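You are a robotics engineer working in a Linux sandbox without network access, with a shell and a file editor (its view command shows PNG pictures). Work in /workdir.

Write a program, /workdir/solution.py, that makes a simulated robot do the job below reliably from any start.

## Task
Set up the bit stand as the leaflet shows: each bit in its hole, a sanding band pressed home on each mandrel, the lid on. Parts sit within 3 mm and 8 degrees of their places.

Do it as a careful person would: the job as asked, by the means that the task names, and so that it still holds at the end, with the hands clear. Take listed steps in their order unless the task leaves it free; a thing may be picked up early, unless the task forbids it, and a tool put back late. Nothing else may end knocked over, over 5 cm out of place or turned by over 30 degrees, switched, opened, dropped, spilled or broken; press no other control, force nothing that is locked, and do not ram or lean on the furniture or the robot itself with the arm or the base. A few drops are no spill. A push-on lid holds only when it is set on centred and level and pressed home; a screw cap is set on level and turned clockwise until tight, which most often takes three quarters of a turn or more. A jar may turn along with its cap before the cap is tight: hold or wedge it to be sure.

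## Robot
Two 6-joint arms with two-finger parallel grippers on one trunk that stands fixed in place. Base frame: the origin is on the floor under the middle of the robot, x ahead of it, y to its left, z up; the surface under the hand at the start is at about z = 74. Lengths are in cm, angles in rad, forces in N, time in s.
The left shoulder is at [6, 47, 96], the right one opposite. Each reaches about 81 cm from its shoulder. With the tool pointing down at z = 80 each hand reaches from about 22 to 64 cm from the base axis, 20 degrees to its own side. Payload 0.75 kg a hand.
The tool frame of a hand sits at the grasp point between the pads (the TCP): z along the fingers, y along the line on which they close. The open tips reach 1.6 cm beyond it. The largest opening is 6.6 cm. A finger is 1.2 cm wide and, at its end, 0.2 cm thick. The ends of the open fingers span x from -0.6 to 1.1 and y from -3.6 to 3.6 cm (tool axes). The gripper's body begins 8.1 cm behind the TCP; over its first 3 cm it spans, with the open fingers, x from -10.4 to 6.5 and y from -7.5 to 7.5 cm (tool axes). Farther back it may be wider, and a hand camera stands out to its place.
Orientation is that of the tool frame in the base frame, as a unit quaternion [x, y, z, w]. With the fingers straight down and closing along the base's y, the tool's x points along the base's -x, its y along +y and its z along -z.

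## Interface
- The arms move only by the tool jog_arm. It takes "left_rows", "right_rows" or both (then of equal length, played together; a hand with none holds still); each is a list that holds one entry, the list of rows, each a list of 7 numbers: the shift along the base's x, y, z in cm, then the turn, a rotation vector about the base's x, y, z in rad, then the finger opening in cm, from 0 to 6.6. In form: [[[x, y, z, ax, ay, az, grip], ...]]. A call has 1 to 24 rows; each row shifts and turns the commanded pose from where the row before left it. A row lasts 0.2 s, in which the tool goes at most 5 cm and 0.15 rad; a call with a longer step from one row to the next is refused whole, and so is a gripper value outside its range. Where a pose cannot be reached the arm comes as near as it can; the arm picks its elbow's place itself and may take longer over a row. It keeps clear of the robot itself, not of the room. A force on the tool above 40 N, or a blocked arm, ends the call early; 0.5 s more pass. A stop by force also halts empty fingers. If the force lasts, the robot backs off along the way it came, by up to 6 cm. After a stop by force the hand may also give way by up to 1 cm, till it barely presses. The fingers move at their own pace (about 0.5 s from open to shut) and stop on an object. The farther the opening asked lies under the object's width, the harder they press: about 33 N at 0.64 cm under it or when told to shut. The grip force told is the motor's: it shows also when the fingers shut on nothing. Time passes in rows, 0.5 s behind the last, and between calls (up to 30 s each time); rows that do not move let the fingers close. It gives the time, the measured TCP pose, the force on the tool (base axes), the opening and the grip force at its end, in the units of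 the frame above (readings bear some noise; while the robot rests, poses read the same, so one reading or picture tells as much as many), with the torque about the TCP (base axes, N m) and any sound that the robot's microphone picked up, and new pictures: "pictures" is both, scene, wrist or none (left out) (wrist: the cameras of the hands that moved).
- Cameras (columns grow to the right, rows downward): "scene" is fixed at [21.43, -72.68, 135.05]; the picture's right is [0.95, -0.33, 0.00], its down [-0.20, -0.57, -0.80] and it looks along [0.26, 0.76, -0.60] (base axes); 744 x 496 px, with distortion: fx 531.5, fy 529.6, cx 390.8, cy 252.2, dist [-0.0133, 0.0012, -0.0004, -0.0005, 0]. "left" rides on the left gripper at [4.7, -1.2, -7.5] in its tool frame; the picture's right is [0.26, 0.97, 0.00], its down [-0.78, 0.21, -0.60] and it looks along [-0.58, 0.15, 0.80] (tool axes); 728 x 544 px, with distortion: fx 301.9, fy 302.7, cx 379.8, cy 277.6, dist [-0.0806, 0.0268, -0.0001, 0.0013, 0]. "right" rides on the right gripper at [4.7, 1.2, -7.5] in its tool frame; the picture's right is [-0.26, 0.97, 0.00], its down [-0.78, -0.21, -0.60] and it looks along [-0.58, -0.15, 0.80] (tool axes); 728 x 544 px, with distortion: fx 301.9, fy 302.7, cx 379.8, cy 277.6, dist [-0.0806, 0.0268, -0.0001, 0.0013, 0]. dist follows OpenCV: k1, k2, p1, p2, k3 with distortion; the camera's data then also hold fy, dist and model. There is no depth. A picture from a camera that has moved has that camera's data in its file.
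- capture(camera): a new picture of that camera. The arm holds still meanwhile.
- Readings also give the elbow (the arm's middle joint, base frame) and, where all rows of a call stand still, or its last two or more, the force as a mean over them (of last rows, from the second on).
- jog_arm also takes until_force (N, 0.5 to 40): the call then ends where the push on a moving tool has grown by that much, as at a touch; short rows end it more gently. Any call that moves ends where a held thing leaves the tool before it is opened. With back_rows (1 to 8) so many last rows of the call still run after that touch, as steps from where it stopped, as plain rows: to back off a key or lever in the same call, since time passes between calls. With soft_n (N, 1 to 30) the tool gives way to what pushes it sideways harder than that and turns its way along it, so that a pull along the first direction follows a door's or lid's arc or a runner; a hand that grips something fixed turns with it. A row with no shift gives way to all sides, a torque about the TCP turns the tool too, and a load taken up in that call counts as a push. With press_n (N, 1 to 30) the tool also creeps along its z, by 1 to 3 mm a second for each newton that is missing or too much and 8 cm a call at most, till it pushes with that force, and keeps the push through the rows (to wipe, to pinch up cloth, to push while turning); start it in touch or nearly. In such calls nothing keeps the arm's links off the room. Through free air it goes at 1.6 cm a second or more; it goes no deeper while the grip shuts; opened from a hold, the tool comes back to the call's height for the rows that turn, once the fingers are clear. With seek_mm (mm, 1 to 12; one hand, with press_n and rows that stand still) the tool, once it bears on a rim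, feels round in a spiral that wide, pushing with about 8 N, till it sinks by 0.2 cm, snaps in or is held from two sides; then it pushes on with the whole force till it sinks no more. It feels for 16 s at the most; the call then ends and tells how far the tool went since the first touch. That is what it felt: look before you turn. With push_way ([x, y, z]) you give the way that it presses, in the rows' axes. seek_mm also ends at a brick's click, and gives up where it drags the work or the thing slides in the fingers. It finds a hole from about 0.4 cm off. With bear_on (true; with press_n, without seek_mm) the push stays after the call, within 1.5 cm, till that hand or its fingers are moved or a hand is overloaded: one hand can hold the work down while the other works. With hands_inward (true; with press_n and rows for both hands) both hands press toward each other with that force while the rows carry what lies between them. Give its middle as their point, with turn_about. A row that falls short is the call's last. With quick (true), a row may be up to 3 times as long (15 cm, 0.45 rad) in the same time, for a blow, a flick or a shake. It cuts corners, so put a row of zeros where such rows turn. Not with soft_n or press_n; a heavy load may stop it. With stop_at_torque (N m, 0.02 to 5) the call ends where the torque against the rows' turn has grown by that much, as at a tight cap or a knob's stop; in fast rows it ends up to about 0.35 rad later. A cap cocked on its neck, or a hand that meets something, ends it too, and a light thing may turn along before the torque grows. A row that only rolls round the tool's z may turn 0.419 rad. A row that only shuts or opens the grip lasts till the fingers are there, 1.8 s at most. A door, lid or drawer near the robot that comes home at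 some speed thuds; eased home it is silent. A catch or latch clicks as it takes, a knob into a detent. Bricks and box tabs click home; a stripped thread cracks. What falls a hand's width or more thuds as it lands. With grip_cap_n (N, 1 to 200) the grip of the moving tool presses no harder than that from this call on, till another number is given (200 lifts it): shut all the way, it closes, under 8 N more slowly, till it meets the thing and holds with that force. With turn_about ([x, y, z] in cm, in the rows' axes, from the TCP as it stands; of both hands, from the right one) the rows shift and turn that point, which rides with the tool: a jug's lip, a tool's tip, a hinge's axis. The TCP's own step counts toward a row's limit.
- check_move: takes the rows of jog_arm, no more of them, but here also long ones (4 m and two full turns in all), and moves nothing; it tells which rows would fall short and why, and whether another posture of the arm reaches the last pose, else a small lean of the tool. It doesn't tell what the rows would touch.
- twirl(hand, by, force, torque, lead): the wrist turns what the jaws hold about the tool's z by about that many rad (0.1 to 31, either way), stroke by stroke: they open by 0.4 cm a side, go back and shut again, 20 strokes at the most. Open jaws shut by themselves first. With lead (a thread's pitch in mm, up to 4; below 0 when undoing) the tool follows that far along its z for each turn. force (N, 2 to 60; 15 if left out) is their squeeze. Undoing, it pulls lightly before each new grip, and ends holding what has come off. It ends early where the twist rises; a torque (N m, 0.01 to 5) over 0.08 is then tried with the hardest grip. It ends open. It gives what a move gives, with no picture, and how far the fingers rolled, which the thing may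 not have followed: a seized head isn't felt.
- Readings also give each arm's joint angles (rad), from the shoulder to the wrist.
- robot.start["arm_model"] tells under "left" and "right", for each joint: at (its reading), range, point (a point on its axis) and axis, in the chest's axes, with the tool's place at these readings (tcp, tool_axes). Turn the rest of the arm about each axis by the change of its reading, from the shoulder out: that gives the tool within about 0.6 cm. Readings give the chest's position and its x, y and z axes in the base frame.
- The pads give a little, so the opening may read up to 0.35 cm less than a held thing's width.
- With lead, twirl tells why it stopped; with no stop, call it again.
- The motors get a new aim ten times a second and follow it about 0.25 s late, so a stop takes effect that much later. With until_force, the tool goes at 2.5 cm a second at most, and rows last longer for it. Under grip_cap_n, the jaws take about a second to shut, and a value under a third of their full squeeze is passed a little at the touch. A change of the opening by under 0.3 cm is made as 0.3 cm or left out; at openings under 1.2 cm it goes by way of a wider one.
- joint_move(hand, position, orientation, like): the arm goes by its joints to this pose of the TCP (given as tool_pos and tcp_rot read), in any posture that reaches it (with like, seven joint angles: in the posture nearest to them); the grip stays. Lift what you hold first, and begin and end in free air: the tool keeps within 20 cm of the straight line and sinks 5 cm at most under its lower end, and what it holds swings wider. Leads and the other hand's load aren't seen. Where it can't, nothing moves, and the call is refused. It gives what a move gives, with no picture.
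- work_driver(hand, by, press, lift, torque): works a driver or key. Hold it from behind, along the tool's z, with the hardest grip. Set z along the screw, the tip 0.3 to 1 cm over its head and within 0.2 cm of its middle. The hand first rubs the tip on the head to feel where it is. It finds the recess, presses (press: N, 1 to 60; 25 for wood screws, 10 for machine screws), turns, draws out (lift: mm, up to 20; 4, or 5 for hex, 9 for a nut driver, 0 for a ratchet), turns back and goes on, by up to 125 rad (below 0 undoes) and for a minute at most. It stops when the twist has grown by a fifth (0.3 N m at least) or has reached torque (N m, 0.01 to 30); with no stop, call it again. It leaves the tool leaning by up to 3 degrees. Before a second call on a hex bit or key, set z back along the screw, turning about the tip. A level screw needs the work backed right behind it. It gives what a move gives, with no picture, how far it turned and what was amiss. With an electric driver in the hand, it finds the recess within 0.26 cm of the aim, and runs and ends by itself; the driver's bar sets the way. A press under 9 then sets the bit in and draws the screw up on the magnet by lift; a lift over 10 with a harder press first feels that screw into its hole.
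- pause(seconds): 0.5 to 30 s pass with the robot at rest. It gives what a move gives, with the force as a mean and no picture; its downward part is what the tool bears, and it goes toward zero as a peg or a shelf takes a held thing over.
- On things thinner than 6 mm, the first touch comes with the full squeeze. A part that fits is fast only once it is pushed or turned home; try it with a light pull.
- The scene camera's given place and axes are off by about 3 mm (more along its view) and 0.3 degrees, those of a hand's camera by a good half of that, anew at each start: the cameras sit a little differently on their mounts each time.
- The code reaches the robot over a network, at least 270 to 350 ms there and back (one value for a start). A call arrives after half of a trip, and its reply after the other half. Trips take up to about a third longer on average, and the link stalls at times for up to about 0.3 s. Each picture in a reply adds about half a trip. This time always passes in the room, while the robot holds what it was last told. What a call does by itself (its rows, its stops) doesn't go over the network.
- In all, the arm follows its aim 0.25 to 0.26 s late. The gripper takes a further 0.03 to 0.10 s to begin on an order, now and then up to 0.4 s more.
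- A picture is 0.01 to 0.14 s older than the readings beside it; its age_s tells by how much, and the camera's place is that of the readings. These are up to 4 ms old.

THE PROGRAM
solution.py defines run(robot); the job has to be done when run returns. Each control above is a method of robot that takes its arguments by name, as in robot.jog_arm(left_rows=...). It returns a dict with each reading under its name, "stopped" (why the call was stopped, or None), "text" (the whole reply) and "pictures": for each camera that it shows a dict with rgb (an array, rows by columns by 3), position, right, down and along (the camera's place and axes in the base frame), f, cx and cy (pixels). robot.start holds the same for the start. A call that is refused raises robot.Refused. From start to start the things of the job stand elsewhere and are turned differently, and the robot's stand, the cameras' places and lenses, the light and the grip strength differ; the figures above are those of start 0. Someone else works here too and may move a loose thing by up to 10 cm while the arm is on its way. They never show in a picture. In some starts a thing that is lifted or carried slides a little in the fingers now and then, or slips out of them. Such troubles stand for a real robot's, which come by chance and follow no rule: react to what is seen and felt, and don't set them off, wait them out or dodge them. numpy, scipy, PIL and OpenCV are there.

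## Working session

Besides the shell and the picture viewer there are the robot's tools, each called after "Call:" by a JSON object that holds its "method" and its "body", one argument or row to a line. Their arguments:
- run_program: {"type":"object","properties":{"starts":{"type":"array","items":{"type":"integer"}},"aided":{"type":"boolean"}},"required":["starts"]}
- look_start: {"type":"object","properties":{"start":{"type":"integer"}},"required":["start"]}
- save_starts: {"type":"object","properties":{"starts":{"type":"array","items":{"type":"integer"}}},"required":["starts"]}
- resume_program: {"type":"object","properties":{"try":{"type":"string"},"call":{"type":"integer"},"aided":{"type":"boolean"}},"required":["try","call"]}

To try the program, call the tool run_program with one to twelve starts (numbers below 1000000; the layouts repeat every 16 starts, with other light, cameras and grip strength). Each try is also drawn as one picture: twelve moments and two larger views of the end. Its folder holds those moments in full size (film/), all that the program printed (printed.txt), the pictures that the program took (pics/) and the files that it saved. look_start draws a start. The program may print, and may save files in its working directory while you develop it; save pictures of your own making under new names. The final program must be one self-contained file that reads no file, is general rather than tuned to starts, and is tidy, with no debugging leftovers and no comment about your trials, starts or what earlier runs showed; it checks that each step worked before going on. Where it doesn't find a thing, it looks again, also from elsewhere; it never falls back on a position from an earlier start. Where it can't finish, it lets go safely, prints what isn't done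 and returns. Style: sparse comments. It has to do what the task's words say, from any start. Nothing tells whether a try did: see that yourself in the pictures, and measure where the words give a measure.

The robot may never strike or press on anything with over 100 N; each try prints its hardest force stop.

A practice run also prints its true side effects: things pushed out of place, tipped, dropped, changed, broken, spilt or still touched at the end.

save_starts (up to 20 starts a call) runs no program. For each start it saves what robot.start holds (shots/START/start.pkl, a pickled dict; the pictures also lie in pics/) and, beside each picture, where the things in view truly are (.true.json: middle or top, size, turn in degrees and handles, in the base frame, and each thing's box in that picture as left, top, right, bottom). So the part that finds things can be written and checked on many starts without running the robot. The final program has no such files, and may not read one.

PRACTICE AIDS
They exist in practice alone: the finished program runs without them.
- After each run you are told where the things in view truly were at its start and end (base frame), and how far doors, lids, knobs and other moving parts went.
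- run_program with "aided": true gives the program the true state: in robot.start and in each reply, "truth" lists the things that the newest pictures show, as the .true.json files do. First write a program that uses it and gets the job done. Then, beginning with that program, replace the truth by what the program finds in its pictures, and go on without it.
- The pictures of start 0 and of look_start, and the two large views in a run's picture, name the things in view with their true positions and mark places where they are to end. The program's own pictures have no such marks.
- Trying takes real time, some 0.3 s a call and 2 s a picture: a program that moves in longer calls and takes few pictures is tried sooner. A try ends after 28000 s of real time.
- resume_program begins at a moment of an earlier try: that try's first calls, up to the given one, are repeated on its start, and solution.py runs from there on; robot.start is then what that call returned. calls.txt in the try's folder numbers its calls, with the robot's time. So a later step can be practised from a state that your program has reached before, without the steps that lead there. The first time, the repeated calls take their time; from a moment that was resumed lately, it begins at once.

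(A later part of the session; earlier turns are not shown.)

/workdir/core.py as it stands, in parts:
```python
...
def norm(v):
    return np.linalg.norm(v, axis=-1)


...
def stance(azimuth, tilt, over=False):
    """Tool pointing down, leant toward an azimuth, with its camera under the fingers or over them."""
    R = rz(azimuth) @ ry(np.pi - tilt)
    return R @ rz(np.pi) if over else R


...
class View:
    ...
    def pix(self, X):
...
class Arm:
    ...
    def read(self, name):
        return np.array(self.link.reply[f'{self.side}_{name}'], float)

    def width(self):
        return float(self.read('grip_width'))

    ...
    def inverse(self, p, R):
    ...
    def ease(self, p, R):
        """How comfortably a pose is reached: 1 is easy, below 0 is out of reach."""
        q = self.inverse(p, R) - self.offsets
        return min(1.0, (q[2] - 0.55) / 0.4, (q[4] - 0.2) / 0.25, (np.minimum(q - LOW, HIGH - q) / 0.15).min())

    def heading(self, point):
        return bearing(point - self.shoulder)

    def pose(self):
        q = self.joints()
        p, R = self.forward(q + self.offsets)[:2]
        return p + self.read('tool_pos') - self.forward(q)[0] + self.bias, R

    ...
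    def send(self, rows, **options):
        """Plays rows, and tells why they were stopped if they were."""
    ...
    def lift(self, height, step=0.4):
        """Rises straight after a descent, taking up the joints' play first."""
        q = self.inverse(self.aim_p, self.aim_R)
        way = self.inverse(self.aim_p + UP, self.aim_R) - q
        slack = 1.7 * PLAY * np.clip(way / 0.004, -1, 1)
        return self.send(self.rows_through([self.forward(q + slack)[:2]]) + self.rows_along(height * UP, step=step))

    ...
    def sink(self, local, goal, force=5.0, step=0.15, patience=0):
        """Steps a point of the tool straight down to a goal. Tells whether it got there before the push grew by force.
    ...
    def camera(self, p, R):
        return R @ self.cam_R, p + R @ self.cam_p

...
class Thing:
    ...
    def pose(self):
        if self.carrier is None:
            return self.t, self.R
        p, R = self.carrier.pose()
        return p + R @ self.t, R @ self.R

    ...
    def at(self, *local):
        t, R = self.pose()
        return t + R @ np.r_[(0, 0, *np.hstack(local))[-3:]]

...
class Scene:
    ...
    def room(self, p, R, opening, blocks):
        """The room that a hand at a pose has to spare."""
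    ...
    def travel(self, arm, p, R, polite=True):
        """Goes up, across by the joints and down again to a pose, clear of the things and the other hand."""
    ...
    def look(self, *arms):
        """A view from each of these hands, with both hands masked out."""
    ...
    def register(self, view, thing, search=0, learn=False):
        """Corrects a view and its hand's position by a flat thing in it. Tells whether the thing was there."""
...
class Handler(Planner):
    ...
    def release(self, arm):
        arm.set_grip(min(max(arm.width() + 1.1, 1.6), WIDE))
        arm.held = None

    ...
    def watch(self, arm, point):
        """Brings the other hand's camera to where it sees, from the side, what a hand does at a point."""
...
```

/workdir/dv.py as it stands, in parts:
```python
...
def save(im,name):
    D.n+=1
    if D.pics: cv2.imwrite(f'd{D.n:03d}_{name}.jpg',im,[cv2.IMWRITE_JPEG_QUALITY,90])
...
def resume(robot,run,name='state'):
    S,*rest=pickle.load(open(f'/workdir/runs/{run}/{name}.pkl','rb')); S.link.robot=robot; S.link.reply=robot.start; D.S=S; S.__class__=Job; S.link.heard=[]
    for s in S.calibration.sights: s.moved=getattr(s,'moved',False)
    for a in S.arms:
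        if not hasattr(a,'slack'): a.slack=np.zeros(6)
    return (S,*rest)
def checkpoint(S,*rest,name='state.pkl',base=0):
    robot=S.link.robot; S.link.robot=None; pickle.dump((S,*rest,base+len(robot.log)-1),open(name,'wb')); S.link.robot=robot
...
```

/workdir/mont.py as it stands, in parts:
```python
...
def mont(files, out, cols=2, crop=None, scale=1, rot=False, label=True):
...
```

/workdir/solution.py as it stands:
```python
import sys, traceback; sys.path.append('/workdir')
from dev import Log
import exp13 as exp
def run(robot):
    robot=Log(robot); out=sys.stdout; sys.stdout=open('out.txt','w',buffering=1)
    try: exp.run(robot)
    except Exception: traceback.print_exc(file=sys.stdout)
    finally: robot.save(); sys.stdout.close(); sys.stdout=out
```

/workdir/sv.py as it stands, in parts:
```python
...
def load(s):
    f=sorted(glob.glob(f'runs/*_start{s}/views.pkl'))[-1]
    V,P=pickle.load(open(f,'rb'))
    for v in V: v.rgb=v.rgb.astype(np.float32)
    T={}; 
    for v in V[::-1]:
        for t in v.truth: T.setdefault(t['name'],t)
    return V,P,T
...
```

```bash
cd /workdir && cut -c1-220 runs/035_start13/out.txt | tail -70
```

```text
   refine blue band 0.77 axis [-0.01  1.    0.  ] t [ 36.72 -36.59  74.4 ]  #1
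   refine blue band 0.15 axis [-0.  0.  1.] t [ 36.51 -36.    74.  ]  #2
   chose blue band right direct tilt 0.72 open 1.9 at [ 36.72 -36.59  74.4 ] call 3
the blue band is not where it was; looking again
   lift 3.0 [-1.18 -0.3  29.95]
   refine blue band 0.83 axis [0.08 1.   0.  ] t [ 35.38 -44.56  74.4 ]  #3
   refine blue band 0.19 axis [-0.  0.  1.] t [ 35.28 -43.79  74.  ]  #4
   refine blue band 0.80 axis [0.07 1.   0.  ] t [ 35.43 -44.6   74.39]  #5
   refine blue band 0.19 axis [-0.  0.  1.] t [ 35.36 -44.02  74.  ]  #6
   chose blue band right direct tilt 0.72 open 1.9 at [ 35.43 -44.6   74.39] call 16
   refine blue band 0.65 axis [ 0.08  1.   -0.  ] t [ 35.38 -44.75  74.42]  #7
   refine blue band 0.30 axis [-0.  0.  1.] t [ 35.32 -44.4   73.99]  #8
   refine blue band 0.77 axis [ 0.08  1.   -0.  ] t [ 35.38 -44.68  74.44]  #9
   sink True [-0.55  0.67 -0.23] push 1.3 calls 11
   refine blue band 0.92 axis [ 0.08  1.   -0.  ] t [ 35.42 -44.68  74.37]  #10
   sink False [ 1.   -0.32  4.68] push 10.8 calls 7
   refine blue band 0.86 axis [ 0.08  1.   -0.  ] t [ 35.43 -44.69  74.34]  #11
   grip 0 {'grip_cap_n': 24} 0.7 27.4
   grip 0 {'grip_cap_n': 200} 0.7 27.5
   lift 2.5 [-2.41  0.28 21.94]
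     order 0 15 {'grip_cap_n': 200} -> 0.7 27.4 762.3
     order 0.1 3 {} -> 0.7 27.4 763.8
     order 0 3 {} -> 0.7 27.6 765.2
     order 0 5 {'grip_cap_n': 60} -> 0.7 27.3 767.1
     order 0 5 {'grip_cap_n': 30} -> 0.7 27.1 769.0
     order 0 5 {'grip_cap_n': 200} -> 0.7 27.3 770.9
   refine blue band 0.92 axis [-0.01 -0.    1.  ] t [-0.13  0.    1.86] ('R', array([ 0.74, -0.  , -0.67]), 'w', 0.7, 'F', array([-1.4, -1.4,  1.2])) #12
   refine mandrel 0.67 axis [-0.02  0.03  1.  ] t [5.1  1.67 1.  ]  #13
   sink True [ 0.87 -0.49 -1.15] push 0.8 calls 8
   refine blue band 0.94 axis [0.   0.01 1.  ] t [-0.13  0.    1.84] ('R', array([ 0.74,  0.  , -0.67]), 'w', 0.7, 'F', array([-6.1, -8.6,  2.6])) #14
   refine mandrel 0.70 axis [-0.03  0.03  1.  ] t [5.1  1.67 1.  ]  #15
   sink False [-0.67  0.01  5.02] push 4.3 calls 31
   lift 3.0 [-2.57 -6.3   6.47]
   sink True [-1.71 -4.97 -4.44] push 0.0 calls 0
   refine blue band 0.90 axis [0. 0. 1.] t [-0.12 -0.    1.82] ('R', array([ 0.74,  0.01, -0.67]), 'w', 0.7, 'F', array([2.2, 1.1, 0. ])) #16
   refine mandrel 0.68 axis [-0.04 -0.02  1.  ] t [5.13 1.69 1.  ]  #17
   lift 1.8 [-0.87 -2.66  8.54]
   sink True [-0.92  0.3   0.28] push 1.1 calls 9
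   refine blue band 0.95 axis [-0.01 -0.01  1.  ] t [-0.12  0.    1.84] ('R', array([ 0.74,  0.  , -0.68]), 'w', 0.7, 'F', array([-5. , -8.1,  2.2])) #18
   refine mandrel 0.67 axis [-0.04 -0.03  1.  ] t [5.13 1.7  1.  ]  #19
   sink True [-0.05  0.94 -0.26] push 0.3 calls 15
   sink True [ 0.47 -0.07 -0.86] push 1.0 calls 5
     order 1.5 3 {} -> 1.52 0.1 874.8
     order 0 5 {'grip_cap_n': 200} -> 0.7 33.3 876.9
     order 0 10 {} -> 0.7 32.9 879.8
   press 8 3.49 [52.14  9.93 78.03] [-3.3 -3.3  8.3] [-3.2, -4.58, 7.55] None None w 0.7 33.2
   press 10 3.45 [52.16  9.91 78.  ] [-2.6 -3.5 11.8] [-3.66, -4.81, 11.34] None None w 0.7 33.4
   press 12 3.44 [52.22  9.89 77.98] [-3.  -3.3 13.1] [-3.57, -4.43, 13.17] None None w 0.7 32.9
   press 14 3.42 [52.23  9.9  77.97] [-0.2 -0.3 13.3] [-3.39, -4.44, 14.6] None None w 0.7 33.2
   press 16 3.43 [52.24  9.93 77.98] [-0.3  0.5 15.8] [-2.64, -3.3, 15.95] None None w 0.7 33.0
   press 18 3.37 [52.26  9.96 77.92] [-6.2 -8.3 20.2] [-4.13, -5.58, 18.49] None None w 0.7 33.2
   press 20 3.18 [52.31 10.01 77.73] [-4.7 -7.4 21.6] [-4.35, -6.28, 20.58] None None w 0.74 33.1
   STOP stopped in row 3 (right hand): the force on the tool changed by as much as was asked; the commanded pose now lies on the row's line, as far along as the tool got
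   until stopped in row 3 (right hand): the force on the tool changed by as much as was asked; the commanded pose now lies on the row's line, as far along as the tool got [52.17, 8.01, 78.4] [-5.2, -7.1, 4.5]
stopped in row 3 (right hand): the force on the tool changed by as much as was asked; the commanded pose now lies on the row's line, as far along as the tool got
[52.25  9.95 77.74] [([52.1, 9.8, 78.3], 176, -29.0)] [('band mandrel', [52.0, 9.7, 77.0], 3, -111.0), ('blue sanding band', [52.1, 9.8, 78.3], 176, -29.0)]
[52.14  9.83 77.79] [([52.0, 9.7, 78.4], 176, -29.0)] [('band mandrel', [52.0, 9.7, 77.0], 1, -112.0), ('blue sanding band', [52.0, 9.7, 78.4], 176, -29.0)]
[52.15  9.83 78.68] [([52.0, 9.7, 79.3], 177, -29.0)] [('band mandrel', [52.0, 9.7, 77.9], 1, -112.0), ('blue sanding band', [52.0, 9.7, 79.3], 177, -29.0)]
[52.09  9.81 79.12] [([52.0, 9.7, 79.7], 177, -29.0)] [('band mandrel', [52.0, 9.7, 78.4], 0, -112.0), ('blue sanding band', [52.0, 9.7, 79.7], 177, -29.0)]
[52.13  9.75 79.71] [([52.0, 9.6, 80.3], 178, -29.0)] [('band mandrel', [52.0, 9.6, 79.0], 0, -111.0), ('blue sanding band', [52.0, 9.6, 80.3], 178, -29.0)]
```

```bash
cd /workdir && grep -E "=====|press|SOUND|grip|end |chose" runs/033_start13/out.txt | cut -c1-200; grep -B3 -E "press 12" runs/033_start13/out.txt | cut -c1-200 | grep -E "sink"; grep -E "refine .* band .*'R'" runs/033_start13/out.txt | cut -c1-150; tail -30 runs/035_start13/calls.txt | cut -c1-150
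```

```text
===== brown
   chose brown band right direct tilt 0.72 open 1.9 at [50.34 -7.89 74.39] call 3
   chose brown band right staged tilt 0.54 open 1.9 at [ 48.68 -15.78  74.39] call 16
   grip 0 {'grip_cap_n': 24} 0.74 26.0
   grip 0 {'grip_cap_n': 200} 0.74 26.1
   grip 1.8 {} 1.78 0.0
   chose brown band right direct tilt 0.72 open 1.9 at [ 43.78 -12.1   74.4 ] call 54
   grip 0 {'grip_cap_n': 24} 0.74 25.1
   grip 0 {'grip_cap_n': 200} 0.74 25.3
   SOUND ['heard: snap']
   press 12 3.66 [44.08  3.72 77.92] [-0.9 -2.2 11.3] [-3.78, -5.98, 11.31] snap None w 0.74 25.2
   pressed True [44.04  3.68 77.94] [1.6 1.5 3.1]
   grip 1.84 {} 1.81 0.1
end [([43.8, 3.5, 78.3], 0, 112.0)] [([48.9, 5.3, 75.3], 0, 37.0)] cpu 4
===== yellow
   chose yellow band right direct tilt 0.90 open 1.9 at [ 33.39 -18.19  74.4 ] call 136
   grip 0 {'grip_cap_n': 24} 0.74 26.6
   grip 0 {'grip_cap_n': 200} 0.74 26.4
   press 12 3.65 [46.97  6.06 78.22] [-6.1 -7.5 12.5] [-5.45, -7.26, 10.17] None None w 0.74 26.7
   press 16 3.57 [47.23  6.14 78.14] [-1.2 -0.2 12.7] [-3.94, -5.36, 14.64] None None w 0.7 26.4
   SOUND ['heard: snap']
   press 20 3.39 [47.41  6.21 77.97] [-4.  -6.  19.8] [-4.21, -5.79, 18.31] snap None w 0.7 26.2
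   pressed True [47.41  6.28 78.03] [-2.8 -3.7  5.4]
   grip 1.8 {} 1.81 0.0
end [([46.5, 5.6, 78.3], 3, 112.0)] [([48.9, 5.3, 75.3], 0, 37.0)] cpu 1
===== pink
   chose pink band right staged tilt 0.60 open 2.4 at [60.67 -9.07 74.39] call 208
   grip 0 {'grip_cap_n': 24} 1.26 19.6
   grip 0 {'grip_cap_n': 200} 1.26 33.3
   grip 2.3600000000000003 {} 2.37 0.6
   chose pink band right direct tilt 0.84 open 1.9 at [45.22 -9.39 74.4 ] call 255
   grip 0 {'grip_cap_n': 24} 0.7 26.6
   grip 0 {'grip_cap_n': 200} 0.7 25.7
   press 12 3.68 [49.61  7.97 78.15] [-3.4 -3.8 11.7] [-5.11, -7.76, 10.06] None None w 0.74 26.4
   SOUND ['heard: snap']
   press 16 3.6 [49.7   8.   78.08] [-3.9 -5.7 16. ] [-4.72, -6.67, 15.46] snap None w 0.74 26.4
   pressed True [49.7   8.01 78.09] [-1.9 -3.   5. ]
   grip 1.8 {} 1.81 0.1
end [([49.3, 7.7, 78.3], 0, 147.0)] [([48.9, 5.3, 75.3], 0, 36.0)] cpu 2
===== blue
   chose blue band right direct tilt 0.72 open 1.9 at [ 36.72 -36.64  74.39] call 344
   grip 0 {'grip_cap_n': 24} 0.74 24.1
   grip 0 {'grip_cap_n': 200} 0.74 23.9
   press 12 3.64 [52.23  9.94 78.08] [-1.7 -2.1 11.4] [-2.99, -5.53, 11.8] None None w 0.74 24.6
   press 16 3.55 [52.3   9.96 77.99] [-2.4 -2.  14.5] [-3.06, -5.05, 15.19] None None w 0.74 24.6
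   press 20 2.81 [52.37 10.03 77.25] [-1.6 -4.2 17.3] [-2.2, -4.63, 17.03] None None w 0.78 25.1
   press 25 2.64 [52.41 10.1  77.07] [-0.2 -1.3 22. ] [-2.71, -4.32, 21.4] None None w 0.74 24.7
   press 30 2.65 [52.44 10.16 77.08] [-4.9 -6.1  5.9] [-5.52, -8.97, 26.85] None stopped in row 4 (right hand): the force on the tool passed its limit at 40 N (the readings are from after the stop); t
   pressed False [52.45 10.18 77.09] [-2.2 -1.4  1.2]
   grip 1.84 {} 1.85 0.0
end [([52.1, 9.8, 78.3], 180, -46.0)] [([49.0, 5.4, 75.3], 0, 36.0)] cpu 1
   sink True [-0.38 -0.45  0.31] push 0.4 calls 15
   sink True [-0.64 -0.89 -0.23] push 2.7 calls 4
   sink True [-1.22 -1.36 -1.99] push 0.9 calls 13
   sink True [-0.64  0.3  -0.13] push -0.3 calls 3
   sink True [-0.68 -1.65 -1.03] push 2.0 calls 14
   sink True [ 0.26 -0.33  0.09] push 1.6 calls 4
   sink True [ 0.17 -0.07 -0.12] push 2.0 calls 13
   sink True [ 1.4   0.28 -1.38] push 4.0 calls 10
   refine brown band 0.62 axis [-0.01  0.03  1.  ] t [ 0.14 -0.02  1.7 ] ('R', array([ 0.75,  0.03, -0.66]), 'w', 0.74, 'F', array([-1.3, -1.5,  2. ])
   refine brown band 0.61 axis [-0.02  0.06  1.  ] t [0.13 0.02 1.69] ('R', array([ 0.76, -0.01, -0.65]), 'w', 0.74, 'F', array([-2.3, -4. ,  2. ])) #
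   refine brown band 0.57 axis [-0.01 -0.01  1.  ] t [0.13 0.02 1.69] ('R', array([ 0.75, -0.01, -0.66]), 'w', 0.74, 'F', array([-2.6, -5. ,  2.8])) #
   refine yellow band 0.98 axis [-0.   -0.01  1.  ] t [-0.05 -0.    1.98] ('R', array([ 0.62,  0.01, -0.79]), 'w', 0.7, 'F', array([-0.1, -0.9,  2.1])
   refine yellow band 0.97 axis [-0.01 -0.    1.  ] t [-0.04  0.02  1.97] ('R', array([ 0.62,  0.  , -0.79]), 'w', 0.7, 'F', array([-4.2, -5.1,  2.6])
   refine pink band 0.95 axis [-0.04 -0.01  1.  ] t [0.08 0.01 1.9 ] ('R', array([ 0.65,  0.  , -0.76]), 'w', 0.7, 'F', array([0. , 0.4, 1.4])) #50
   refine pink band 0.95 axis [-0.01  0.01  1.  ] t [0.05 0.03 1.93] ('R', array([ 0.65, -0.02, -0.76]), 'w', 0.7, 'F', array([-2.6, -3.4,  1.7])) #52
   refine blue band 0.93 axis [-0.01 -0.02  1.  ] t [0.02 0.   1.86] ('R', array([ 0.74, -0.  , -0.68]), 'w', 0.74, 'F', array([-4.3, -6.6,  2. ])) #6
   refine blue band 0.91 axis [-0.02 -0.03  1.  ] t [0.03 0.01 1.85] ('R', array([ 0.73, -0.01, -0.68]), 'w', 0.74, 'F', array([-5.9, -7.8,  1.9])) #6
402 865.6 s jog_arm
403 866.7 s jog_arm
404 867.8 s jog_arm
405 868.8 s jog_arm
406 869.9 s jog_arm
407 871.0 s jog_arm
408 872.1 s jog_arm
409 873.2 s jog_arm
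410 874.8 s jog_arm
411 876.9 s jog_arm
412 879.8 s jog_arm
413 882.7 s jog_arm
414 885.5 s jog_arm
415 888.4 s jog_arm
416 891.3 s jog_arm
417 894.2 s jog_arm
418 897.1 s jog_arm
419 899.9 s jog_arm
420 901.0 s jog_arm
421 902.9 s jog_arm
422 904.1 s jog_arm
423 905.2 s jog_arm
424 906.7 s jog_arm
425 907.8 s jog_arm
426 909.2 s jog_arm
427 910.3 s jog_arm
428 911.8 s jog_arm
429 912.9 s jog_arm
430 914.4 s jog_arm
431 915.5 s jog_arm
```

```bash
cd /workdir && cat > exp14.py <<'E'
from dv import *
def g(arm,o,n=3,**k):
    arm.grip=o; arm.send([[0,0,0,0,0,0,o]]*n,**k); print('     order',o,n,k,'->',arm.width(),arm.read('grasp_force'),arm.link.reply['time_s'])
def snapshot(S,robot,m,name):
    ims=[]
    for a in S.arms:
        r=robot.capture(camera=a.side); S.link.reply=r
        v=View(r['pictures'][a.side],*a.camera(*a.pose()),a.gain); v.arm=a
        c=v.pix(m.at(3.3)).astype(int); b=45 if a.side=='left' else 70
        im=cv2.getRectSubPix(r['pictures'][a.side]['rgb'][...,::-1].copy(),(2*b,2*b),(float(c[0]),float(c[1])))
        ims.append(cv2.resize(im,(400,400),interpolation=cv2.INTER_CUBIC))
    t=r.get('truth',[])
    print('      ',name,[(x['name'][:6],x['centre'],x['tilt']) for x in t if np.linalg.norm(np.array(x['centre'][:2])-m.at(0)[:2])<1.2])
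    save(np.vstack(ims),name)
def run(robot):
    S,M,n=resume(robot,'035_start13'); m=M[3]; arm=S.right; band=arm.held
    print(n); snapshot(S,robot,m,'seated')
    g(arm,1.5); snapshot(S,robot,m,'open'); g(arm,0,5,grip_cap_n=200)
    for f in (4,8,12,16,18,20,22):
        arm.send([[0]*7]*10,press_n=f,bear_on=True,push_way=[0,0,-1]); snapshot(S,robot,m,f'p{f}')
        if S.link.heard: break
E
sed -i 's/import exp13 as exp/import exp14 as exp/' solution.py; cat mont.py
```

```text
import cv2, numpy as np, sys
def mont(files, out, cols=2, crop=None, scale=1, rot=False, label=True):
    ims=[]
    for f in files:
        im=cv2.imread(f) if isinstance(f,str) else f
        if crop: im=im[crop[1]:crop[3],crop[0]:crop[2]]
        if rot: im=im[::-1,::-1]
        im=cv2.resize(im,None,fx=scale,fy=scale,interpolation=cv2.INTER_CUBIC if scale>=1 else cv2.INTER_AREA)
        if label and isinstance(f,str): cv2.putText(im,f.split('/')[-1][:-4],(3,14),0,0.45,(0,255,255),1)
        ims.append(im)
    h=max(i.shape[0] for i in ims); w=max(i.shape[1] for i in ims)
    rows=(len(ims)+cols-1)//cols
    M=np.zeros((rows*h,cols*w,3),np.uint8)
    for k,im in enumerate(ims):
        M[k//cols*h:k//cols*h+im.shape[0],k%cols*w:k%cols*w+im.shape[1]]=im
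    cv2.imwrite(out,M)
```

Call:
{"method": "resume_program", "body": {
  "try": "035_start13",
  "call": 409,
  "aided": true
}}

```text
start 13: the program ran to its end; ended at 874 s after 1 calls; force stops 0; side effects: fb band3 is still touched; picture: runs/036_start13/film.png
truly, at the start (base frame, cm): bit stand base middle [48.9, 5.2, 75.3], turned 37.0 degrees; ceramic flame bit middle [54.2, 25.0, 77.1], turned -86.0 degrees; silicone polisher bit middle [50.4, 21.1, 77.2], turned -86.0 degrees; nylon brush bit middle [53.8, 28.6, 77.1], turned -86.0 degrees; band mandrel middle [49.9, 28.3, 77.0], turned -86.0 degrees; band mandrel middle [50.2, 24.7, 77.0], turned -86.0 degrees; band mandrel middle [53.6, 32.2, 77.0], turned -86.0 degrees; band mandrel middle [54.5, 21.4, 77.0], turned -86.0 degrees; bit stand lid middle [55.2, -33.1, 77.7], turned 103.0 degrees; brown sanding band middle [50.2, -7.3, 74.4], turned 3.0 degrees; yellow sanding band middle [33.1, -17.6, 74.4], turned 8.0 degrees; pink sanding band middle [60.4, -8.5, 74.4], turned 17.0 degrees; blue sanding band middle [36.5, -36.0, 74.4], turned -180.0 degrees; bit board middle [52.0, 26.6, 75.2], turned -86.0 degrees; band board middle [52.7, -27.9, 74.6], turned -94.0 degrees
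truly, at the end (base frame, cm): bit stand base middle [48.9, 5.2, 75.3], turned 37.0 degrees; ceramic flame bit middle [54.1, 24.9, 77.1], turned -86.0 degrees; carbide barrel bit middle [49.6, 31.8, 77.0], turned -86.0 degrees; silicone polisher bit middle [50.4, 21.0, 77.1], turned -86.0 degrees; nylon brush bit middle [53.8, 28.5, 77.1], turned -86.0 degrees; band mandrel middle [46.6, 5.5, 77.0], turned -118.0 degrees; band mandrel middle [43.8, 3.5, 77.0], turned -108.0 degrees; band mandrel middle [51.9, 9.6, 77.0], turned -111.0 degrees; band mandrel middle [49.2, 7.7, 77.0], turned -99.0 degrees; bit stand lid middle [55.2, -33.1, 77.7], turned 103.0 degrees; brown sanding band middle [50.2, -7.3, 74.4], turned 3.0 degrees; yellow sanding band middle [33.1, -17.6, 74.4], turned 8.0 degrees; pink sanding band middle [60.4, -8.5, 74.4], turned 17.0 degrees; blue sanding band middle [51.9, 9.6, 78.3], turned -27.0 degrees; bit board middle [52.0, 26.5, 75.2], turned -86.0 degrees; bit stand leaflet middle [75.1, 4.3, 87.3], turned -84.0 degrees
```

```bash
cd /workdir && cut -c1-220 runs/036_start13/out.txt | tail -30; python - <<'E'
import pickle
L=pickle.load(open('runs/036_start13/log.pkl','rb'))
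print(L[-1][2].keys()); print(L[-1][2]['text'][:600])
E
```

```text
409
Traceback (most recent call last):
  File "solution.py", line 6, in run
    try: exp.run(robot)
         ~~~~~~~^^^^^^^
  File "/workdir/exp14.py", line 17, in run
    print(n); snapshot(S,robot,m,'seated')
              ~~~~~~~~^^^^^^^^^^^^^^^^^^^^
  File "/workdir/exp14.py", line 8, in snapshot
    v=View(r['pictures'][a.side],*a.camera(*a.pose()),a.gain); v.arm=a
                                            ~~~~~~^^
  File "/workdir/core.py", line 455, in pose
    q = self.joints()
  File "/workdir/core.py", line 423, in joints
    return np.delete(self.read('joint angles'), 2)
                     ~~~~~~~~~^^^^^^^^^^^^^^^^
  File "/workdir/core.py", line 417, in read
    return np.array(self.link.reply[f'{self.side}_{name}'], float)
                    ~~~~~~~~~~~~~~~^^^^^^^^^^^^^^^^^^^^^^^
KeyError: 'left_joint angles'
dict_keys(['stopped', 'text', 'taken', 'truth', 'pictures'])
taken
```

```bash
cd /workdir && sed -i 's/r=robot.capture(camera=a.side); S.link.reply=r/r=robot.capture(camera=a.side)/' exp14.py
```

```text
(no output)
```

Call:
{"method": "resume_program", "body": {
  "try": "035_start13",
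  "call": 409,
  "aided": true
}}

```text
start 13: the program ran to its end; ended at 908 s after 27 calls; force stops 0; side effects: fb base is still touched; fb mandrel2 is still touched; fb band3 is still touched; picture: runs/037_start13/film.png
truly, at the start (base frame, cm): bit stand base middle [48.9, 5.2, 75.3], turned 37.0 degrees; ceramic flame bit middle [54.2, 25.0, 77.1], turned -86.0 degrees; silicone polisher bit middle [50.4, 21.1, 77.2], turned -86.0 degrees; nylon brush bit middle [53.8, 28.6, 77.1], turned -86.0 degrees; band mandrel middle [49.9, 28.3, 77.0], turned -86.0 degrees; band mandrel middle [50.2, 24.7, 77.0], turned -86.0 degrees; band mandrel middle [53.6, 32.2, 77.0], turned -86.0 degrees; band mandrel middle [54.5, 21.4, 77.0], turned -86.0 degrees; bit stand lid middle [55.2, -33.1, 77.7], turned 103.0 degrees; brown sanding band middle [50.2, -7.3, 74.4], turned 3.0 degrees; yellow sanding band middle [33.1, -17.6, 74.4], turned 8.0 degrees; pink sanding band middle [60.4, -8.5, 74.4], turned 17.0 degrees; blue sanding band middle [36.5, -36.0, 74.4], turned -180.0 degrees; bit board middle [52.0, 26.6, 75.2], turned -86.0 degrees; band board middle [52.7, -27.9, 74.6], turned -94.0 degrees
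truly, at the end (base frame, cm): bit stand base middle [48.9, 5.3, 75.3], turned 37.0 degrees; ceramic flame bit middle [54.1, 24.9, 77.1], turned -86.0 degrees; carbide barrel bit middle [49.6, 31.8, 77.0], turned -86.0 degrees; silicone polisher bit middle [50.4, 21.0, 77.1], turned -86.0 degrees; nylon brush bit middle [53.8, 28.5, 77.1], turned -86.0 degrees; band mandrel middle [46.6, 5.6, 77.0], turned -118.0 degrees; band mandrel middle [43.8, 3.6, 77.0], turned -108.0 degrees; band mandrel middle [52.0, 9.7, 77.1], turned -86.0 degrees; band mandrel middle [49.3, 7.7, 77.0], turned -99.0 degrees; bit stand lid middle [55.2, -33.1, 77.7], turned 103.0 degrees; brown sanding band middle [50.2, -7.3, 74.4], turned 3.0 degrees; yellow sanding band middle [33.1, -17.6, 74.4], turned 8.0 degrees; pink sanding band middle [60.4, -8.5, 74.4], turned 17.0 degrees; blue sanding band middle [51.9, 9.7, 78.8], turned -5.0 degrees; bit board middle [52.0, 26.5, 75.2], turned -86.0 degrees; bit stand leaflet middle [75.1, 4.3, 87.3], turned -84.0 degrees
```

```bash
cd /workdir && cut -c1-200 runs/037_start13/out.txt | tail -30; python - <<'E'
from mont import *; import glob
mont(sorted(glob.glob('runs/037_start13/d0*.jpg'))[:8],'v/a.png',8,scale=.6)
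E
```

```text
409
       seated [('band m', [51.9, 9.6, 77.0], 2), ('blue s', [51.9, 9.6, 78.3], 180)]
     order 1.5 3 {} -> 1.52 0.0 875.8
       open [('band m', [51.9, 9.6, 77.0], 2), ('blue s', [51.8, 9.6, 78.3], 178)]
     order 0 5 {'grip_cap_n': 200} -> 0.7 32.9 879.1
   press 4 3.53 [52.08  9.83 78.07] [-1.  -2.1  6. ] [-3.54, -4.85, 6.33] None None w 0.7 33.2
       p4 [('band m', [52.0, 9.7, 77.0], 1), ('blue s', [52.0, 9.8, 78.3], 179)]
   press 8 3.53 [52.16  9.89 78.08] [ -9.8 -12.   10.8] [-6.71, -9.43, 9.94] None None w 0.7 32.7
       p8 [('band m', [52.0, 9.8, 77.0], 3), ('blue s', [52.1, 9.8, 78.3], 180)]
   press 12 3.46 [52.24  9.96 78.  ] [ -9.7 -11.6  13.9] [-8.51, -11.91, 13.14] None None w 0.7 33.2
       p12 [('band m', [52.0, 9.7, 77.0], 5), ('blue s', [52.1, 9.8, 78.3], 175)]
   press 16 3.37 [52.36 10.08 77.91] [-11.8 -14.4  16.6] [-11.44, -15.02, 16.79] None None w 0.7 33.0
       p16 [('band m', [52.1, 9.8, 77.0], 7), ('blue s', [52.2, 9.9, 78.3], 173)]
   press 18 3.29 [52.44 10.12 77.84] [-12.3 -16.9  19. ] [-11.95, -16.03, 18.82] None None w 0.74 33.0
       p18 [('band m', [52.1, 9.8, 77.0], 7), ('blue s', [52.2, 9.9, 78.3], 173)]
   press 20 2.96 [52.62 10.3  77.5 ] [ -8.7 -12.3  19.2] [-9.86, -13.56, 18.73] None None w 0.74 32.4
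       p20 [('band m', [52.1, 9.8, 77.0], 5), ('blue s', [52.2, 9.9, 78.3], 175)]
   press 22 2.52 [52.94 10.59 77.07] [-10.  -13.3  22.4] [-8.96, -12.81, 21.93] None None w 0.44 33.1
       p22 [('band m', [52.0, 9.7, 77.1], 1), ('blue s', [51.9, 9.7, 78.8], 177)]
```

View /workdir/v/a.png

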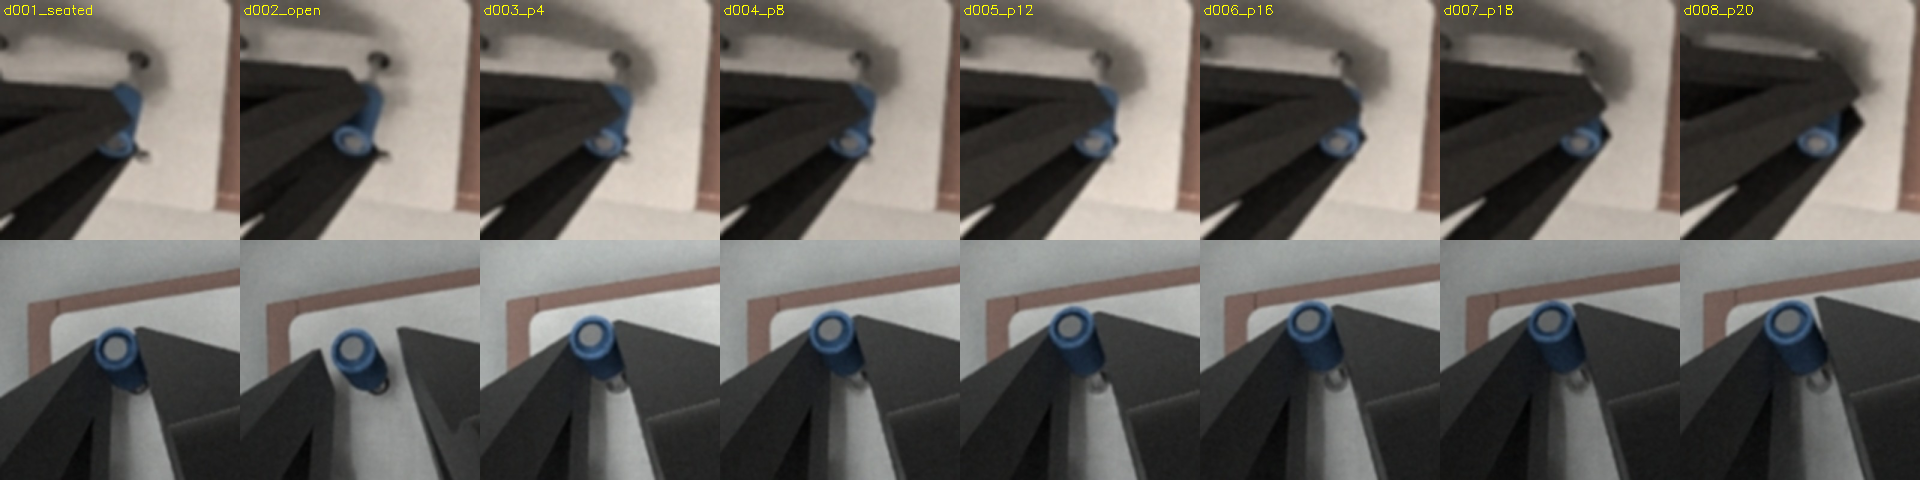

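```bash
cd /workdir && cat > exp15.py <<'E'
from exp14 import *
def run(robot):
    S,M,n=resume(robot,'035_start13'); m=M[3]; arm=S.right; band=arm.held
    S.release(arm); band.put(m.at(FLANGE),m.pose()[1],m); arm.lift(3)
    local=np.array([0.85+0.195*0.6,0,1.58-0.6]); goal=m.at(FLANGE+BAND_LENGTH)
    blocks=S.blocks([m,band]); best=None
    for tilt in (1.35,1.3,1.25,1.2,1.15,1.1):
        for turned in np.arange(-1.2,1.21,.15):
            R=stance(arm.heading(goal)+turned,tilt); p=goal-R@local
            e=min(arm.ease(p+h*UP,R) for h in (0,4)); r=S.room(p,R,0,blocks)
            if e>0.3 and r>0.1 and (best is None or e-abs(turned)*.1+3*tilt>best[0]): best=(e-abs(turned)*.1+3*tilt,p,R,tilt,turned,e,r,arm.inverse(p,R))
    print(best); _,p,R=best[:3]
    arm.grip=0; S.travel(arm,p+3*UP,R); S.watch(arm,goal+UP)
    v=S.look(arm,S.left); print([S.register(x,S.base,12) for x in v])
    arm.sink(local,goal+1.0*UP); v=S.look(arm,S.left); print([S.register(x,S.base) for x in v])
    arm.sink(local,goal-0.5*UP,3.0); checkpoint(S,M,base=n); snapshot(S,robot,m,'touch')
    for f in (4,6,8,10,12,14,16,18,20,24,28):
        arm.send([[0]*7]*8,press_n=f,soft_n=2,push_way=[0,0,-1]); snapshot(S,robot,m,f'p{f}')
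        if S.link.heard: break
E
sed -i 's/import exp14 as exp/import exp15 as exp/' solution.py
```

```text
(no output)
```

Call:
{"method": "resume_program", "body": {
  "try": "035_start13",
  "call": 409,
  "aided": true
}}

```text
start 13: the program ran to its end; ended at 966 s after 71 calls; force stops 0; side effects: fb mandrel2 is still touched; fb band3 is still touched; picture: runs/038_start13/film.png
truly, at the start (base frame, cm): bit stand base middle [48.9, 5.2, 75.3], turned 37.0 degrees; ceramic flame bit middle [54.2, 25.0, 77.1], turned -86.0 degrees; silicone polisher bit middle [50.4, 21.1, 77.2], turned -86.0 degrees; nylon brush bit middle [53.8, 28.6, 77.1], turned -86.0 degrees; band mandrel middle [49.9, 28.3, 77.0], turned -86.0 degrees; band mandrel middle [50.2, 24.7, 77.0], turned -86.0 degrees; band mandrel middle [53.6, 32.2, 77.0], turned -86.0 degrees; band mandrel middle [54.5, 21.4, 77.0], turned -86.0 degrees; bit stand lid middle [55.2, -33.1, 77.7], turned 103.0 degrees; brown sanding band middle [50.2, -7.3, 74.4], turned 3.0 degrees; yellow sanding band middle [33.1, -17.6, 74.4], turned 8.0 degrees; pink sanding band middle [60.4, -8.5, 74.4], turned 17.0 degrees; blue sanding band middle [36.5, -36.0, 74.4], turned -180.0 degrees; bit board middle [52.0, 26.6, 75.2], turned -86.0 degrees; band board middle [52.7, -27.9, 74.6], turned -94.0 degrees
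truly, at the end (base frame, cm): bit stand base middle [48.9, 5.2, 75.3], turned 37.0 degrees; carbide barrel bit middle [49.6, 31.8, 77.0], turned -86.0 degrees; silicone polisher bit middle [50.4, 21.0, 77.1], turned -86.0 degrees; nylon brush bit middle [53.8, 28.5, 77.1], turned -86.0 degrees; band mandrel middle [46.6, 5.6, 77.0], turned -118.0 degrees; band mandrel middle [43.8, 3.5, 77.0], turned -108.0 degrees; band mandrel middle [52.0, 9.8, 77.0], turned -110.0 degrees; band mandrel middle [49.2, 7.7, 77.0], turned -99.0 degrees; bit stand lid middle [55.2, -33.1, 77.7], turned 103.0 degrees; brown sanding band middle [50.2, -7.3, 74.4], turned 3.0 degrees; yellow sanding band middle [33.1, -17.6, 74.4], turned 8.0 degrees; pink sanding band middle [60.4, -8.5, 74.4], turned 17.0 degrees; blue sanding band middle [52.1, 9.9, 78.3], turned -27.0 degrees; bit board middle [52.0, 26.5, 75.2], turned -86.0 degrees; bit stand leaflet middle [75.1, 4.3, 87.3], turned -84.0 degrees; band board middle [52.7, -27.9, 74.6], turned -94.0 degrees
```

```bash
cd /workdir && cut -c1-200 runs/038_start13/out.txt | tail -50; python - <<'E'
from mont import *; import glob
mont(sorted(glob.glob('runs/038_start13/d0*.jpg'))[:8],'v/a.png',8,scale=.6)
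E
```

```text
   grip 1.8 {} 1.81 0.2
   lift 3.0 [-2.11 -1.93 17.69]
(np.float64(3.866921619047586), array([51.66,  9.2 , 80.34]), array([[-0.17, -0.93,  0.33],
       [-0.42,  0.37,  0.83],
       [-0.89,  0.  , -0.45]]), 1.1, np.float64(0.29999999999999916), np.float64(0.5969216190475857), np.float64(0.42328984785393975), array([ 0.79,  1.11,  0.97,  1.59,  0.35, -1.78]))
[True, True]
   sink True [-0.26  0.09  0.05] push -3.2 calls 14
[True, True]
   sink False [0.17 0.83 5.75] push 3.4 calls 15
       touch [('band m', [51.9, 9.7, 77.0], 3), ('blue s', [51.9, 9.8, 78.3], 175)]
   press 4 None [52.11 10.4  79.41] [2.8 3.7 7.4] [3.61, 3.8, 7.35] None None w 0.0 24.5
       p4 [('band m', [51.9, 9.7, 77.0], 3), ('blue s', [51.9, 9.8, 78.3], 175)]
   press 6 None [52.1  10.39 79.41] [1.  0.  9.8] [1.7, 1.74, 8.3] None None w 0.0 23.9
       p6 [('band m', [51.9, 9.7, 77.0], 3), ('blue s', [51.9, 9.8, 78.3], 175)]
   press 8 None [52.1  10.39 79.41] [ 0.1  0.  10.9] [0.25, 0.38, 10.33] None None w 0.0 24.5
       p8 [('band m', [51.9, 9.7, 77.0], 3), ('blue s', [51.9, 9.8, 78.3], 175)]
   press 10 None [52.12 10.42 79.41] [-3.  -2.2 12. ] [-1.44, -1.5, 11.88] None None w 0.0 24.0
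       p10 [('band m', [51.9, 9.7, 77.0], 3), ('blue s', [51.9, 9.8, 78.3], 175)]
   press 12 None [52.16 10.45 79.4 ] [-2.3 -2.8 14.1] [-1.95, -2.97, 13.44] None None w 0.0 24.7
       p12 [('band m', [52.0, 9.7, 77.0], 4), ('blue s', [52.0, 9.8, 78.3], 174)]
   press 14 None [52.26 10.46 79.38] [-3.5 -3.4 15.5] [-2.6, -3.58, 15.5] None None w 0.0 24.9
       p14 [('band m', [52.0, 9.7, 77.0], 4), ('blue s', [52.0, 9.8, 78.3], 173)]
   press 16 None [52.31 10.51 79.38] [-4.5 -7.5 17.9] [-3.57, -5.48, 16.95] None None w 0.0 24.8
       p16 [('band m', [52.0, 9.7, 77.0], 5), ('blue s', [52.1, 9.9, 78.3], 173)]
   press 18 None [52.39 10.55 79.33] [-4.6 -5.9 18.6] [-4.0, -6.29, 18.09] None None w 0.0 24.7
       p18 [('band m', [52.0, 9.8, 77.0], 5), ('blue s', [52.1, 9.9, 78.3], 172)]
   press 20 None [52.4  10.53 79.33] [-4.8 -6.9 21.5] [-4.4, -6.44, 20.29] None None w 0.0 24.3
       p20 [('band m', [52.0, 9.8, 77.0], 5), ('blue s', [52.1, 9.9, 78.3], 172)]
   press 24 None [52.42 10.52 79.32] [-3.6 -5.9 24.7] [-5.32, -7.68, 24.14] None None w 0.0 24.4
       p24 [('band m', [52.0, 9.8, 77.0], 6), ('blue s', [52.1, 9.9, 78.3], 172)]
   press 28 None [52.43 10.51 79.3 ] [-3.  -3.7 29.8] [-5.36, -7.97, 28.92] None None w 0.0 24.4
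       p28 [('band m', [52.0, 9.8, 77.0], 5), ('blue s', [52.1, 9.9, 78.3], 172)]
```

View /workdir/v/a.png

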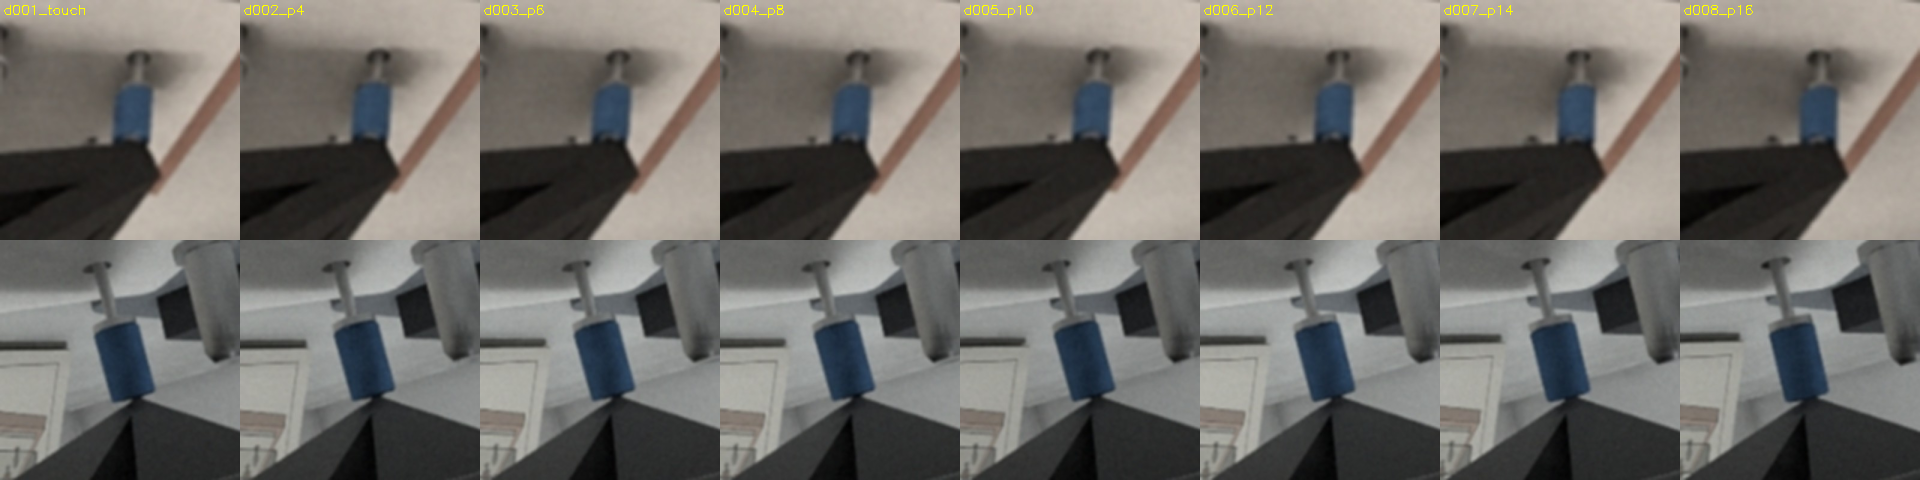

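```bash
cd /workdir && for r in runs/02[6-9]* runs/03[0-3]*; do echo $r; grep -E "=====|SOUND|^end|TRUTH" $r/out.txt | cut -c1-150 | grep -v mandrel | tr '\n' ' ' | cut -c1-700; echo; done; python - <<'E'
import json,glob
t=json.load(open(sorted(glob.glob('shots/13/pics/*scene*.true.json'))[0]))
for x in (t if isinstance(t,list) else t['things']):
    if 'sanding' in x['name']: print(x)
E
```

```text
runs/026_start13

runs/026_start14

runs/026_start4

runs/027_start0

runs/027_start1

runs/028_start14

runs/029_start14
   SOUND ['heard: snap'] end [([47.0, 2.0, 78.3], 0, -179.0)] end [([50.4, 2.4, 78.3], 180, -48.0)] 

runs/030_start14
end [([54.6, -1.3, 77.0], 90, -52.0)] 

runs/031_start13
===== brown studied [50.28 -7.25 74.39] 92.77016255447374 [([50.2, -7.3, 74.4], 90, 3.0)] 

runs/032_start13
===== brown    SOUND ['heard: snap'] end [([43.8, 3.5, 78.3], 0, 120.0)] [([48.9, 5.3, 75.3], 0, 37.0)] cpu 5 ===== yellow    SOUND ['heard: snap'] end [([46.5, 5.6, 78.3], 0, 127.0)] [([48.9, 5.3, 75.3], 0, 37.0)] cpu 3 ===== pink    SOUND ['heard: snap'] end [([49.3, 7.8, 78.3], 0, 144.0)] [([49.0, 5.4, 75.3], 0, 36.0)] cpu 2 ===== blue end [([51.8, 9.0, 78.3], 177, -7.0)] [([49.1, 4.4, 75.3], 0, 42.0)] cpu 4 

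runs/033_start13
===== brown    SOUND ['heard: snap'] end [([43.8, 3.5, 78.3], 0, 112.0)] [([48.9, 5.3, 75.3], 0, 37.0)] cpu 4 ===== yellow    SOUND ['heard: snap'] end [([46.5, 5.6, 78.3], 3, 112.0)] [([48.9, 5.3, 75.3], 0, 37.0)] cpu 1 ===== pink    SOUND ['heard: snap'] end [([49.3, 7.7, 78.3], 0, 147.0)] [([48.9, 5.3, 75.3], 0, 36.0)] cpu 2 ===== blue end [([52.1, 9.8, 78.3], 180, -46.0)] [([49.0, 5.4, 75.3], 0, 36.0)] cpu 1 

{'name': 'brown sanding band', 'centre': [50.2, -7.3, 74.4], 'size': [0.8, 0.8, 1.3], 'yaw': 3.0, 'tilt': 90, 'foot_top_z': [74.0, 74.8], 'box': [416, 267, 422, 273]}
{'name': 'yellow sanding band', 'centre': [33.1, -17.6, 74.4], 'size': [0.8, 0.8, 1.3], 'yaw': 8.0, 'tilt': 90, 'foot_top_z': [74.0, 74.8], 'box': [370, 354, 377, 362]}
{'name': 'pink sanding band', 'centre': [60.4, -8.5, 74.4], 'size': [0.8, 0.8, 1.3], 'yaw': 17.0, 'tilt': 90, 'foot_top_z': [74.0, 74.8], 'box': [460, 247, 467, 254]}
{'name': 'blue sanding band', 'centre': [36.5, -36.0, 74.4], 'size': [0.8, 0.8, 1.3], 'yaw': -180.0, 'tilt': 90, 'foot_top_z': [74.0, 74.8], 'box': [438, 430, 445, 439]}
```

```bash
cd /workdir && python - <<'E'
import json,glob
for s in list(range(19))+[35,100,101,5000,5001,77777,123456]:
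    f=sorted(glob.glob(f'shots/{s}/pics/*scene*.true.json'))
    if not f: continue
    t=json.load(open(f[0])); t=t if isinstance(t,list) else t['things']
    print(s,s%16,' '.join(f"{x['name'][:2]}({x['centre'][0]:.0f},{x['centre'][1]:.0f},{x['centre'][2]:.1f}) y{x['yaw']:.0f} t{x['tilt']}" for x in t if 'sanding' in x['name']),[x['yaw'] for x in t if x['name']=='band board'])
E
ls v | head -80; ls pics start0/pics
```

```text
0 0 br(47,-9,74.4) y-19 t90 ye(56,-18,74.4) y22 t90 pi(40,-38,75.2) y148 t90 bl(63,-11,74.4) y-5 t90 [-84.0]
1 1 br(57,-7,74.4) y48 t90 ye(46,-9,74.4) y26 t90 pi(34,-8,74.4) y-2 t90 bl(31,-34,74.4) y-70 t90 [-90.0]
2 2 br(39,-14,74.4) y-52 t90 ye(48,-38,74.4) y-68 t90 pi(49,-19,75.2) y170 t90 bl(36,-7,74.4) y115 t90 [-90.0]
3 3 br(55,-40,74.4) y70 t90 ye(41,0,74.4) y-133 t90 pi(44,-8,74.4) y-68 t90 bl(50,-36,74.4) y80 t90 [-95.0]
4 4 br(51,-6,74.4) y117 t90 ye(47,-13,74.4) y-86 t90 pi(32,-6,74.4) y-166 t90 bl(37,-6,74.4) y-120 t90 []
5 5 br(35,-10,74.4) y22 t90 ye(53,-20,75.2) y103 t90 pi(43,-21,75.2) y-142 t90 bl(49,-11,74.4) y46 t90 [-85.0]
6 6 br(43,-40,74.4) y111 t90 ye(47,-18,75.2) y-7 t90 pi(43,-16,74.6) y-2 t0 bl(51,-12,74.4) y26 t90 [-88.0]
7 7 br(58,7,74.4) y-76 t90 ye(50,-1,74.4) y-91 t90 pi(50,2,74.4) y8 t90 bl(54,1,74.4) y-159 t90 [-92.0]
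8 8 br(55,4,74.4) y74 t90 ye(43,-1,74.4) y123 t90 pi(46,-19,75.2) y-109 t90 bl(50,0,74.4) y-86 t90 [-90.0]
9 9 br(60,-14,74.4) y28 t90 ye(41,17,74.4) y99 t90 pi(63,-33,74.4) y139 t90 bl(55,-9,74.4) y145 t90 [-89.0]
10 10 br(42,-11,74.4) y123 t90 ye(38,-19,74.4) y-124 t90 pi(57,-7,74.4) y-80 t90 bl(41,-3,74.4) y-77 t90 [-94.0]
11 11 br(50,-6,74.4) y-155 t90 ye(56,13,74.4) y96 t90 pi(47,-6,74.4) y-55 t90 bl(46,-13,74.4) y-23 t90 [-89.0]
12 12 br(60,-5,74.4) y-137 t90 ye(54,15,74.4) y-15 t90 pi(35,-31,74.4) y125 t90 bl(31,-38,74.4) y-155 t90 [-90.0]
13 13 br(50,-7,74.4) y3 t90 ye(33,-18,74.4) y8 t90 pi(60,-8,74.4) y17 t90 bl(36,-36,74.4) y-180 t90 [-94.0]
14 14 br(48,-10,74.4) y-33 t90 pi(40,-15,74.4) y84 t90 bl(42,-12,74.4) y-117 t90 [-89.0]
15 15 br(48,-3,74.4) y-78 t90 ye(32,-32,74.4) y-58 t90 pi(46,-7,74.4) y72 t90 bl(52,-40,74.4) y-135 t90 [-90.0]
16 0 br(47,-9,74.4) y-19 t90 ye(56,-18,74.4) y22 t90 pi(40,-38,75.2) y148 t90 bl(63,-11,74.4) y-5 t90 [-84.0]
17 1 br(57,-7,74.4) y48 t90 ye(46,-9,74.4) y26 t90 pi(34,-8,74.4) y-2 t90 bl(31,-34,74.4) y-70 t90 [-90.0]
18 2 br(39,-14,74.4) y-52 t90 ye(48,-38,74.4) y-68 t90 pi(49,-19,75.2) y170 t90 bl(36,-7,74.4) y115 t90 [-90.0]
35 3 br(55,-40,74.4) y70 t90 ye(41,0,74.4) y-133 t90 pi(44,-8,74.4) y-68 t90 bl(50,-36,74.4) y80 t90 [-95.0]
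100 4 br(51,-6,74.4) y117 t90 ye(47,-13,74.4) y-86 t90 pi(32,-6,74.4) y-166 t90 bl(37,-6,74.4) y-120 t90 [-91.0]
101 5 br(35,-10,74.4) y22 t90 ye(53,-20,75.2) y103 t90 pi(43,-21,75.2) y-142 t90 bl(49,-11,74.4) y46 t90 [-85.0]
5000 8 br(55,4,74.4) y74 t90 ye(43,-1,74.4) y123 t90 pi(46,-19,75.2) y-109 t90 bl(50,0,74.4) y-86 t90 [-90.0]
5001 9 br(60,-14,74.4) y28 t90 ye(41,17,74.4) y99 t90 pi(63,-33,74.4) y139 t90 bl(55,-9,74.4) y145 t90 [-89.0]
77777 1 br(57,-7,74.4) y48 t90 ye(46,-9,74.4) y26 t90 pi(34,-8,74.4) y-2 t90 bl(31,-34,74.4) y-70 t90 [-90.0]
123456 0 br(47,-9,74.4) y-19 t90 ye(56,-18,74.4) y22 t90 pi(40,-38,75.2) y148 t90 bl(63,-11,74.4) y-5 t90 [-84.0]
a.jpg
a.png
b.png
c.png
case.pkl
r1.jpg
r12.jpg
r2.jpg
sc0.png
sc1.png
sc2.png
sc3.png
pics:

start0/pics:
000_left.json
000_left.png
000_right.json
000_right.png
000_scene.json
000_scene.png
```

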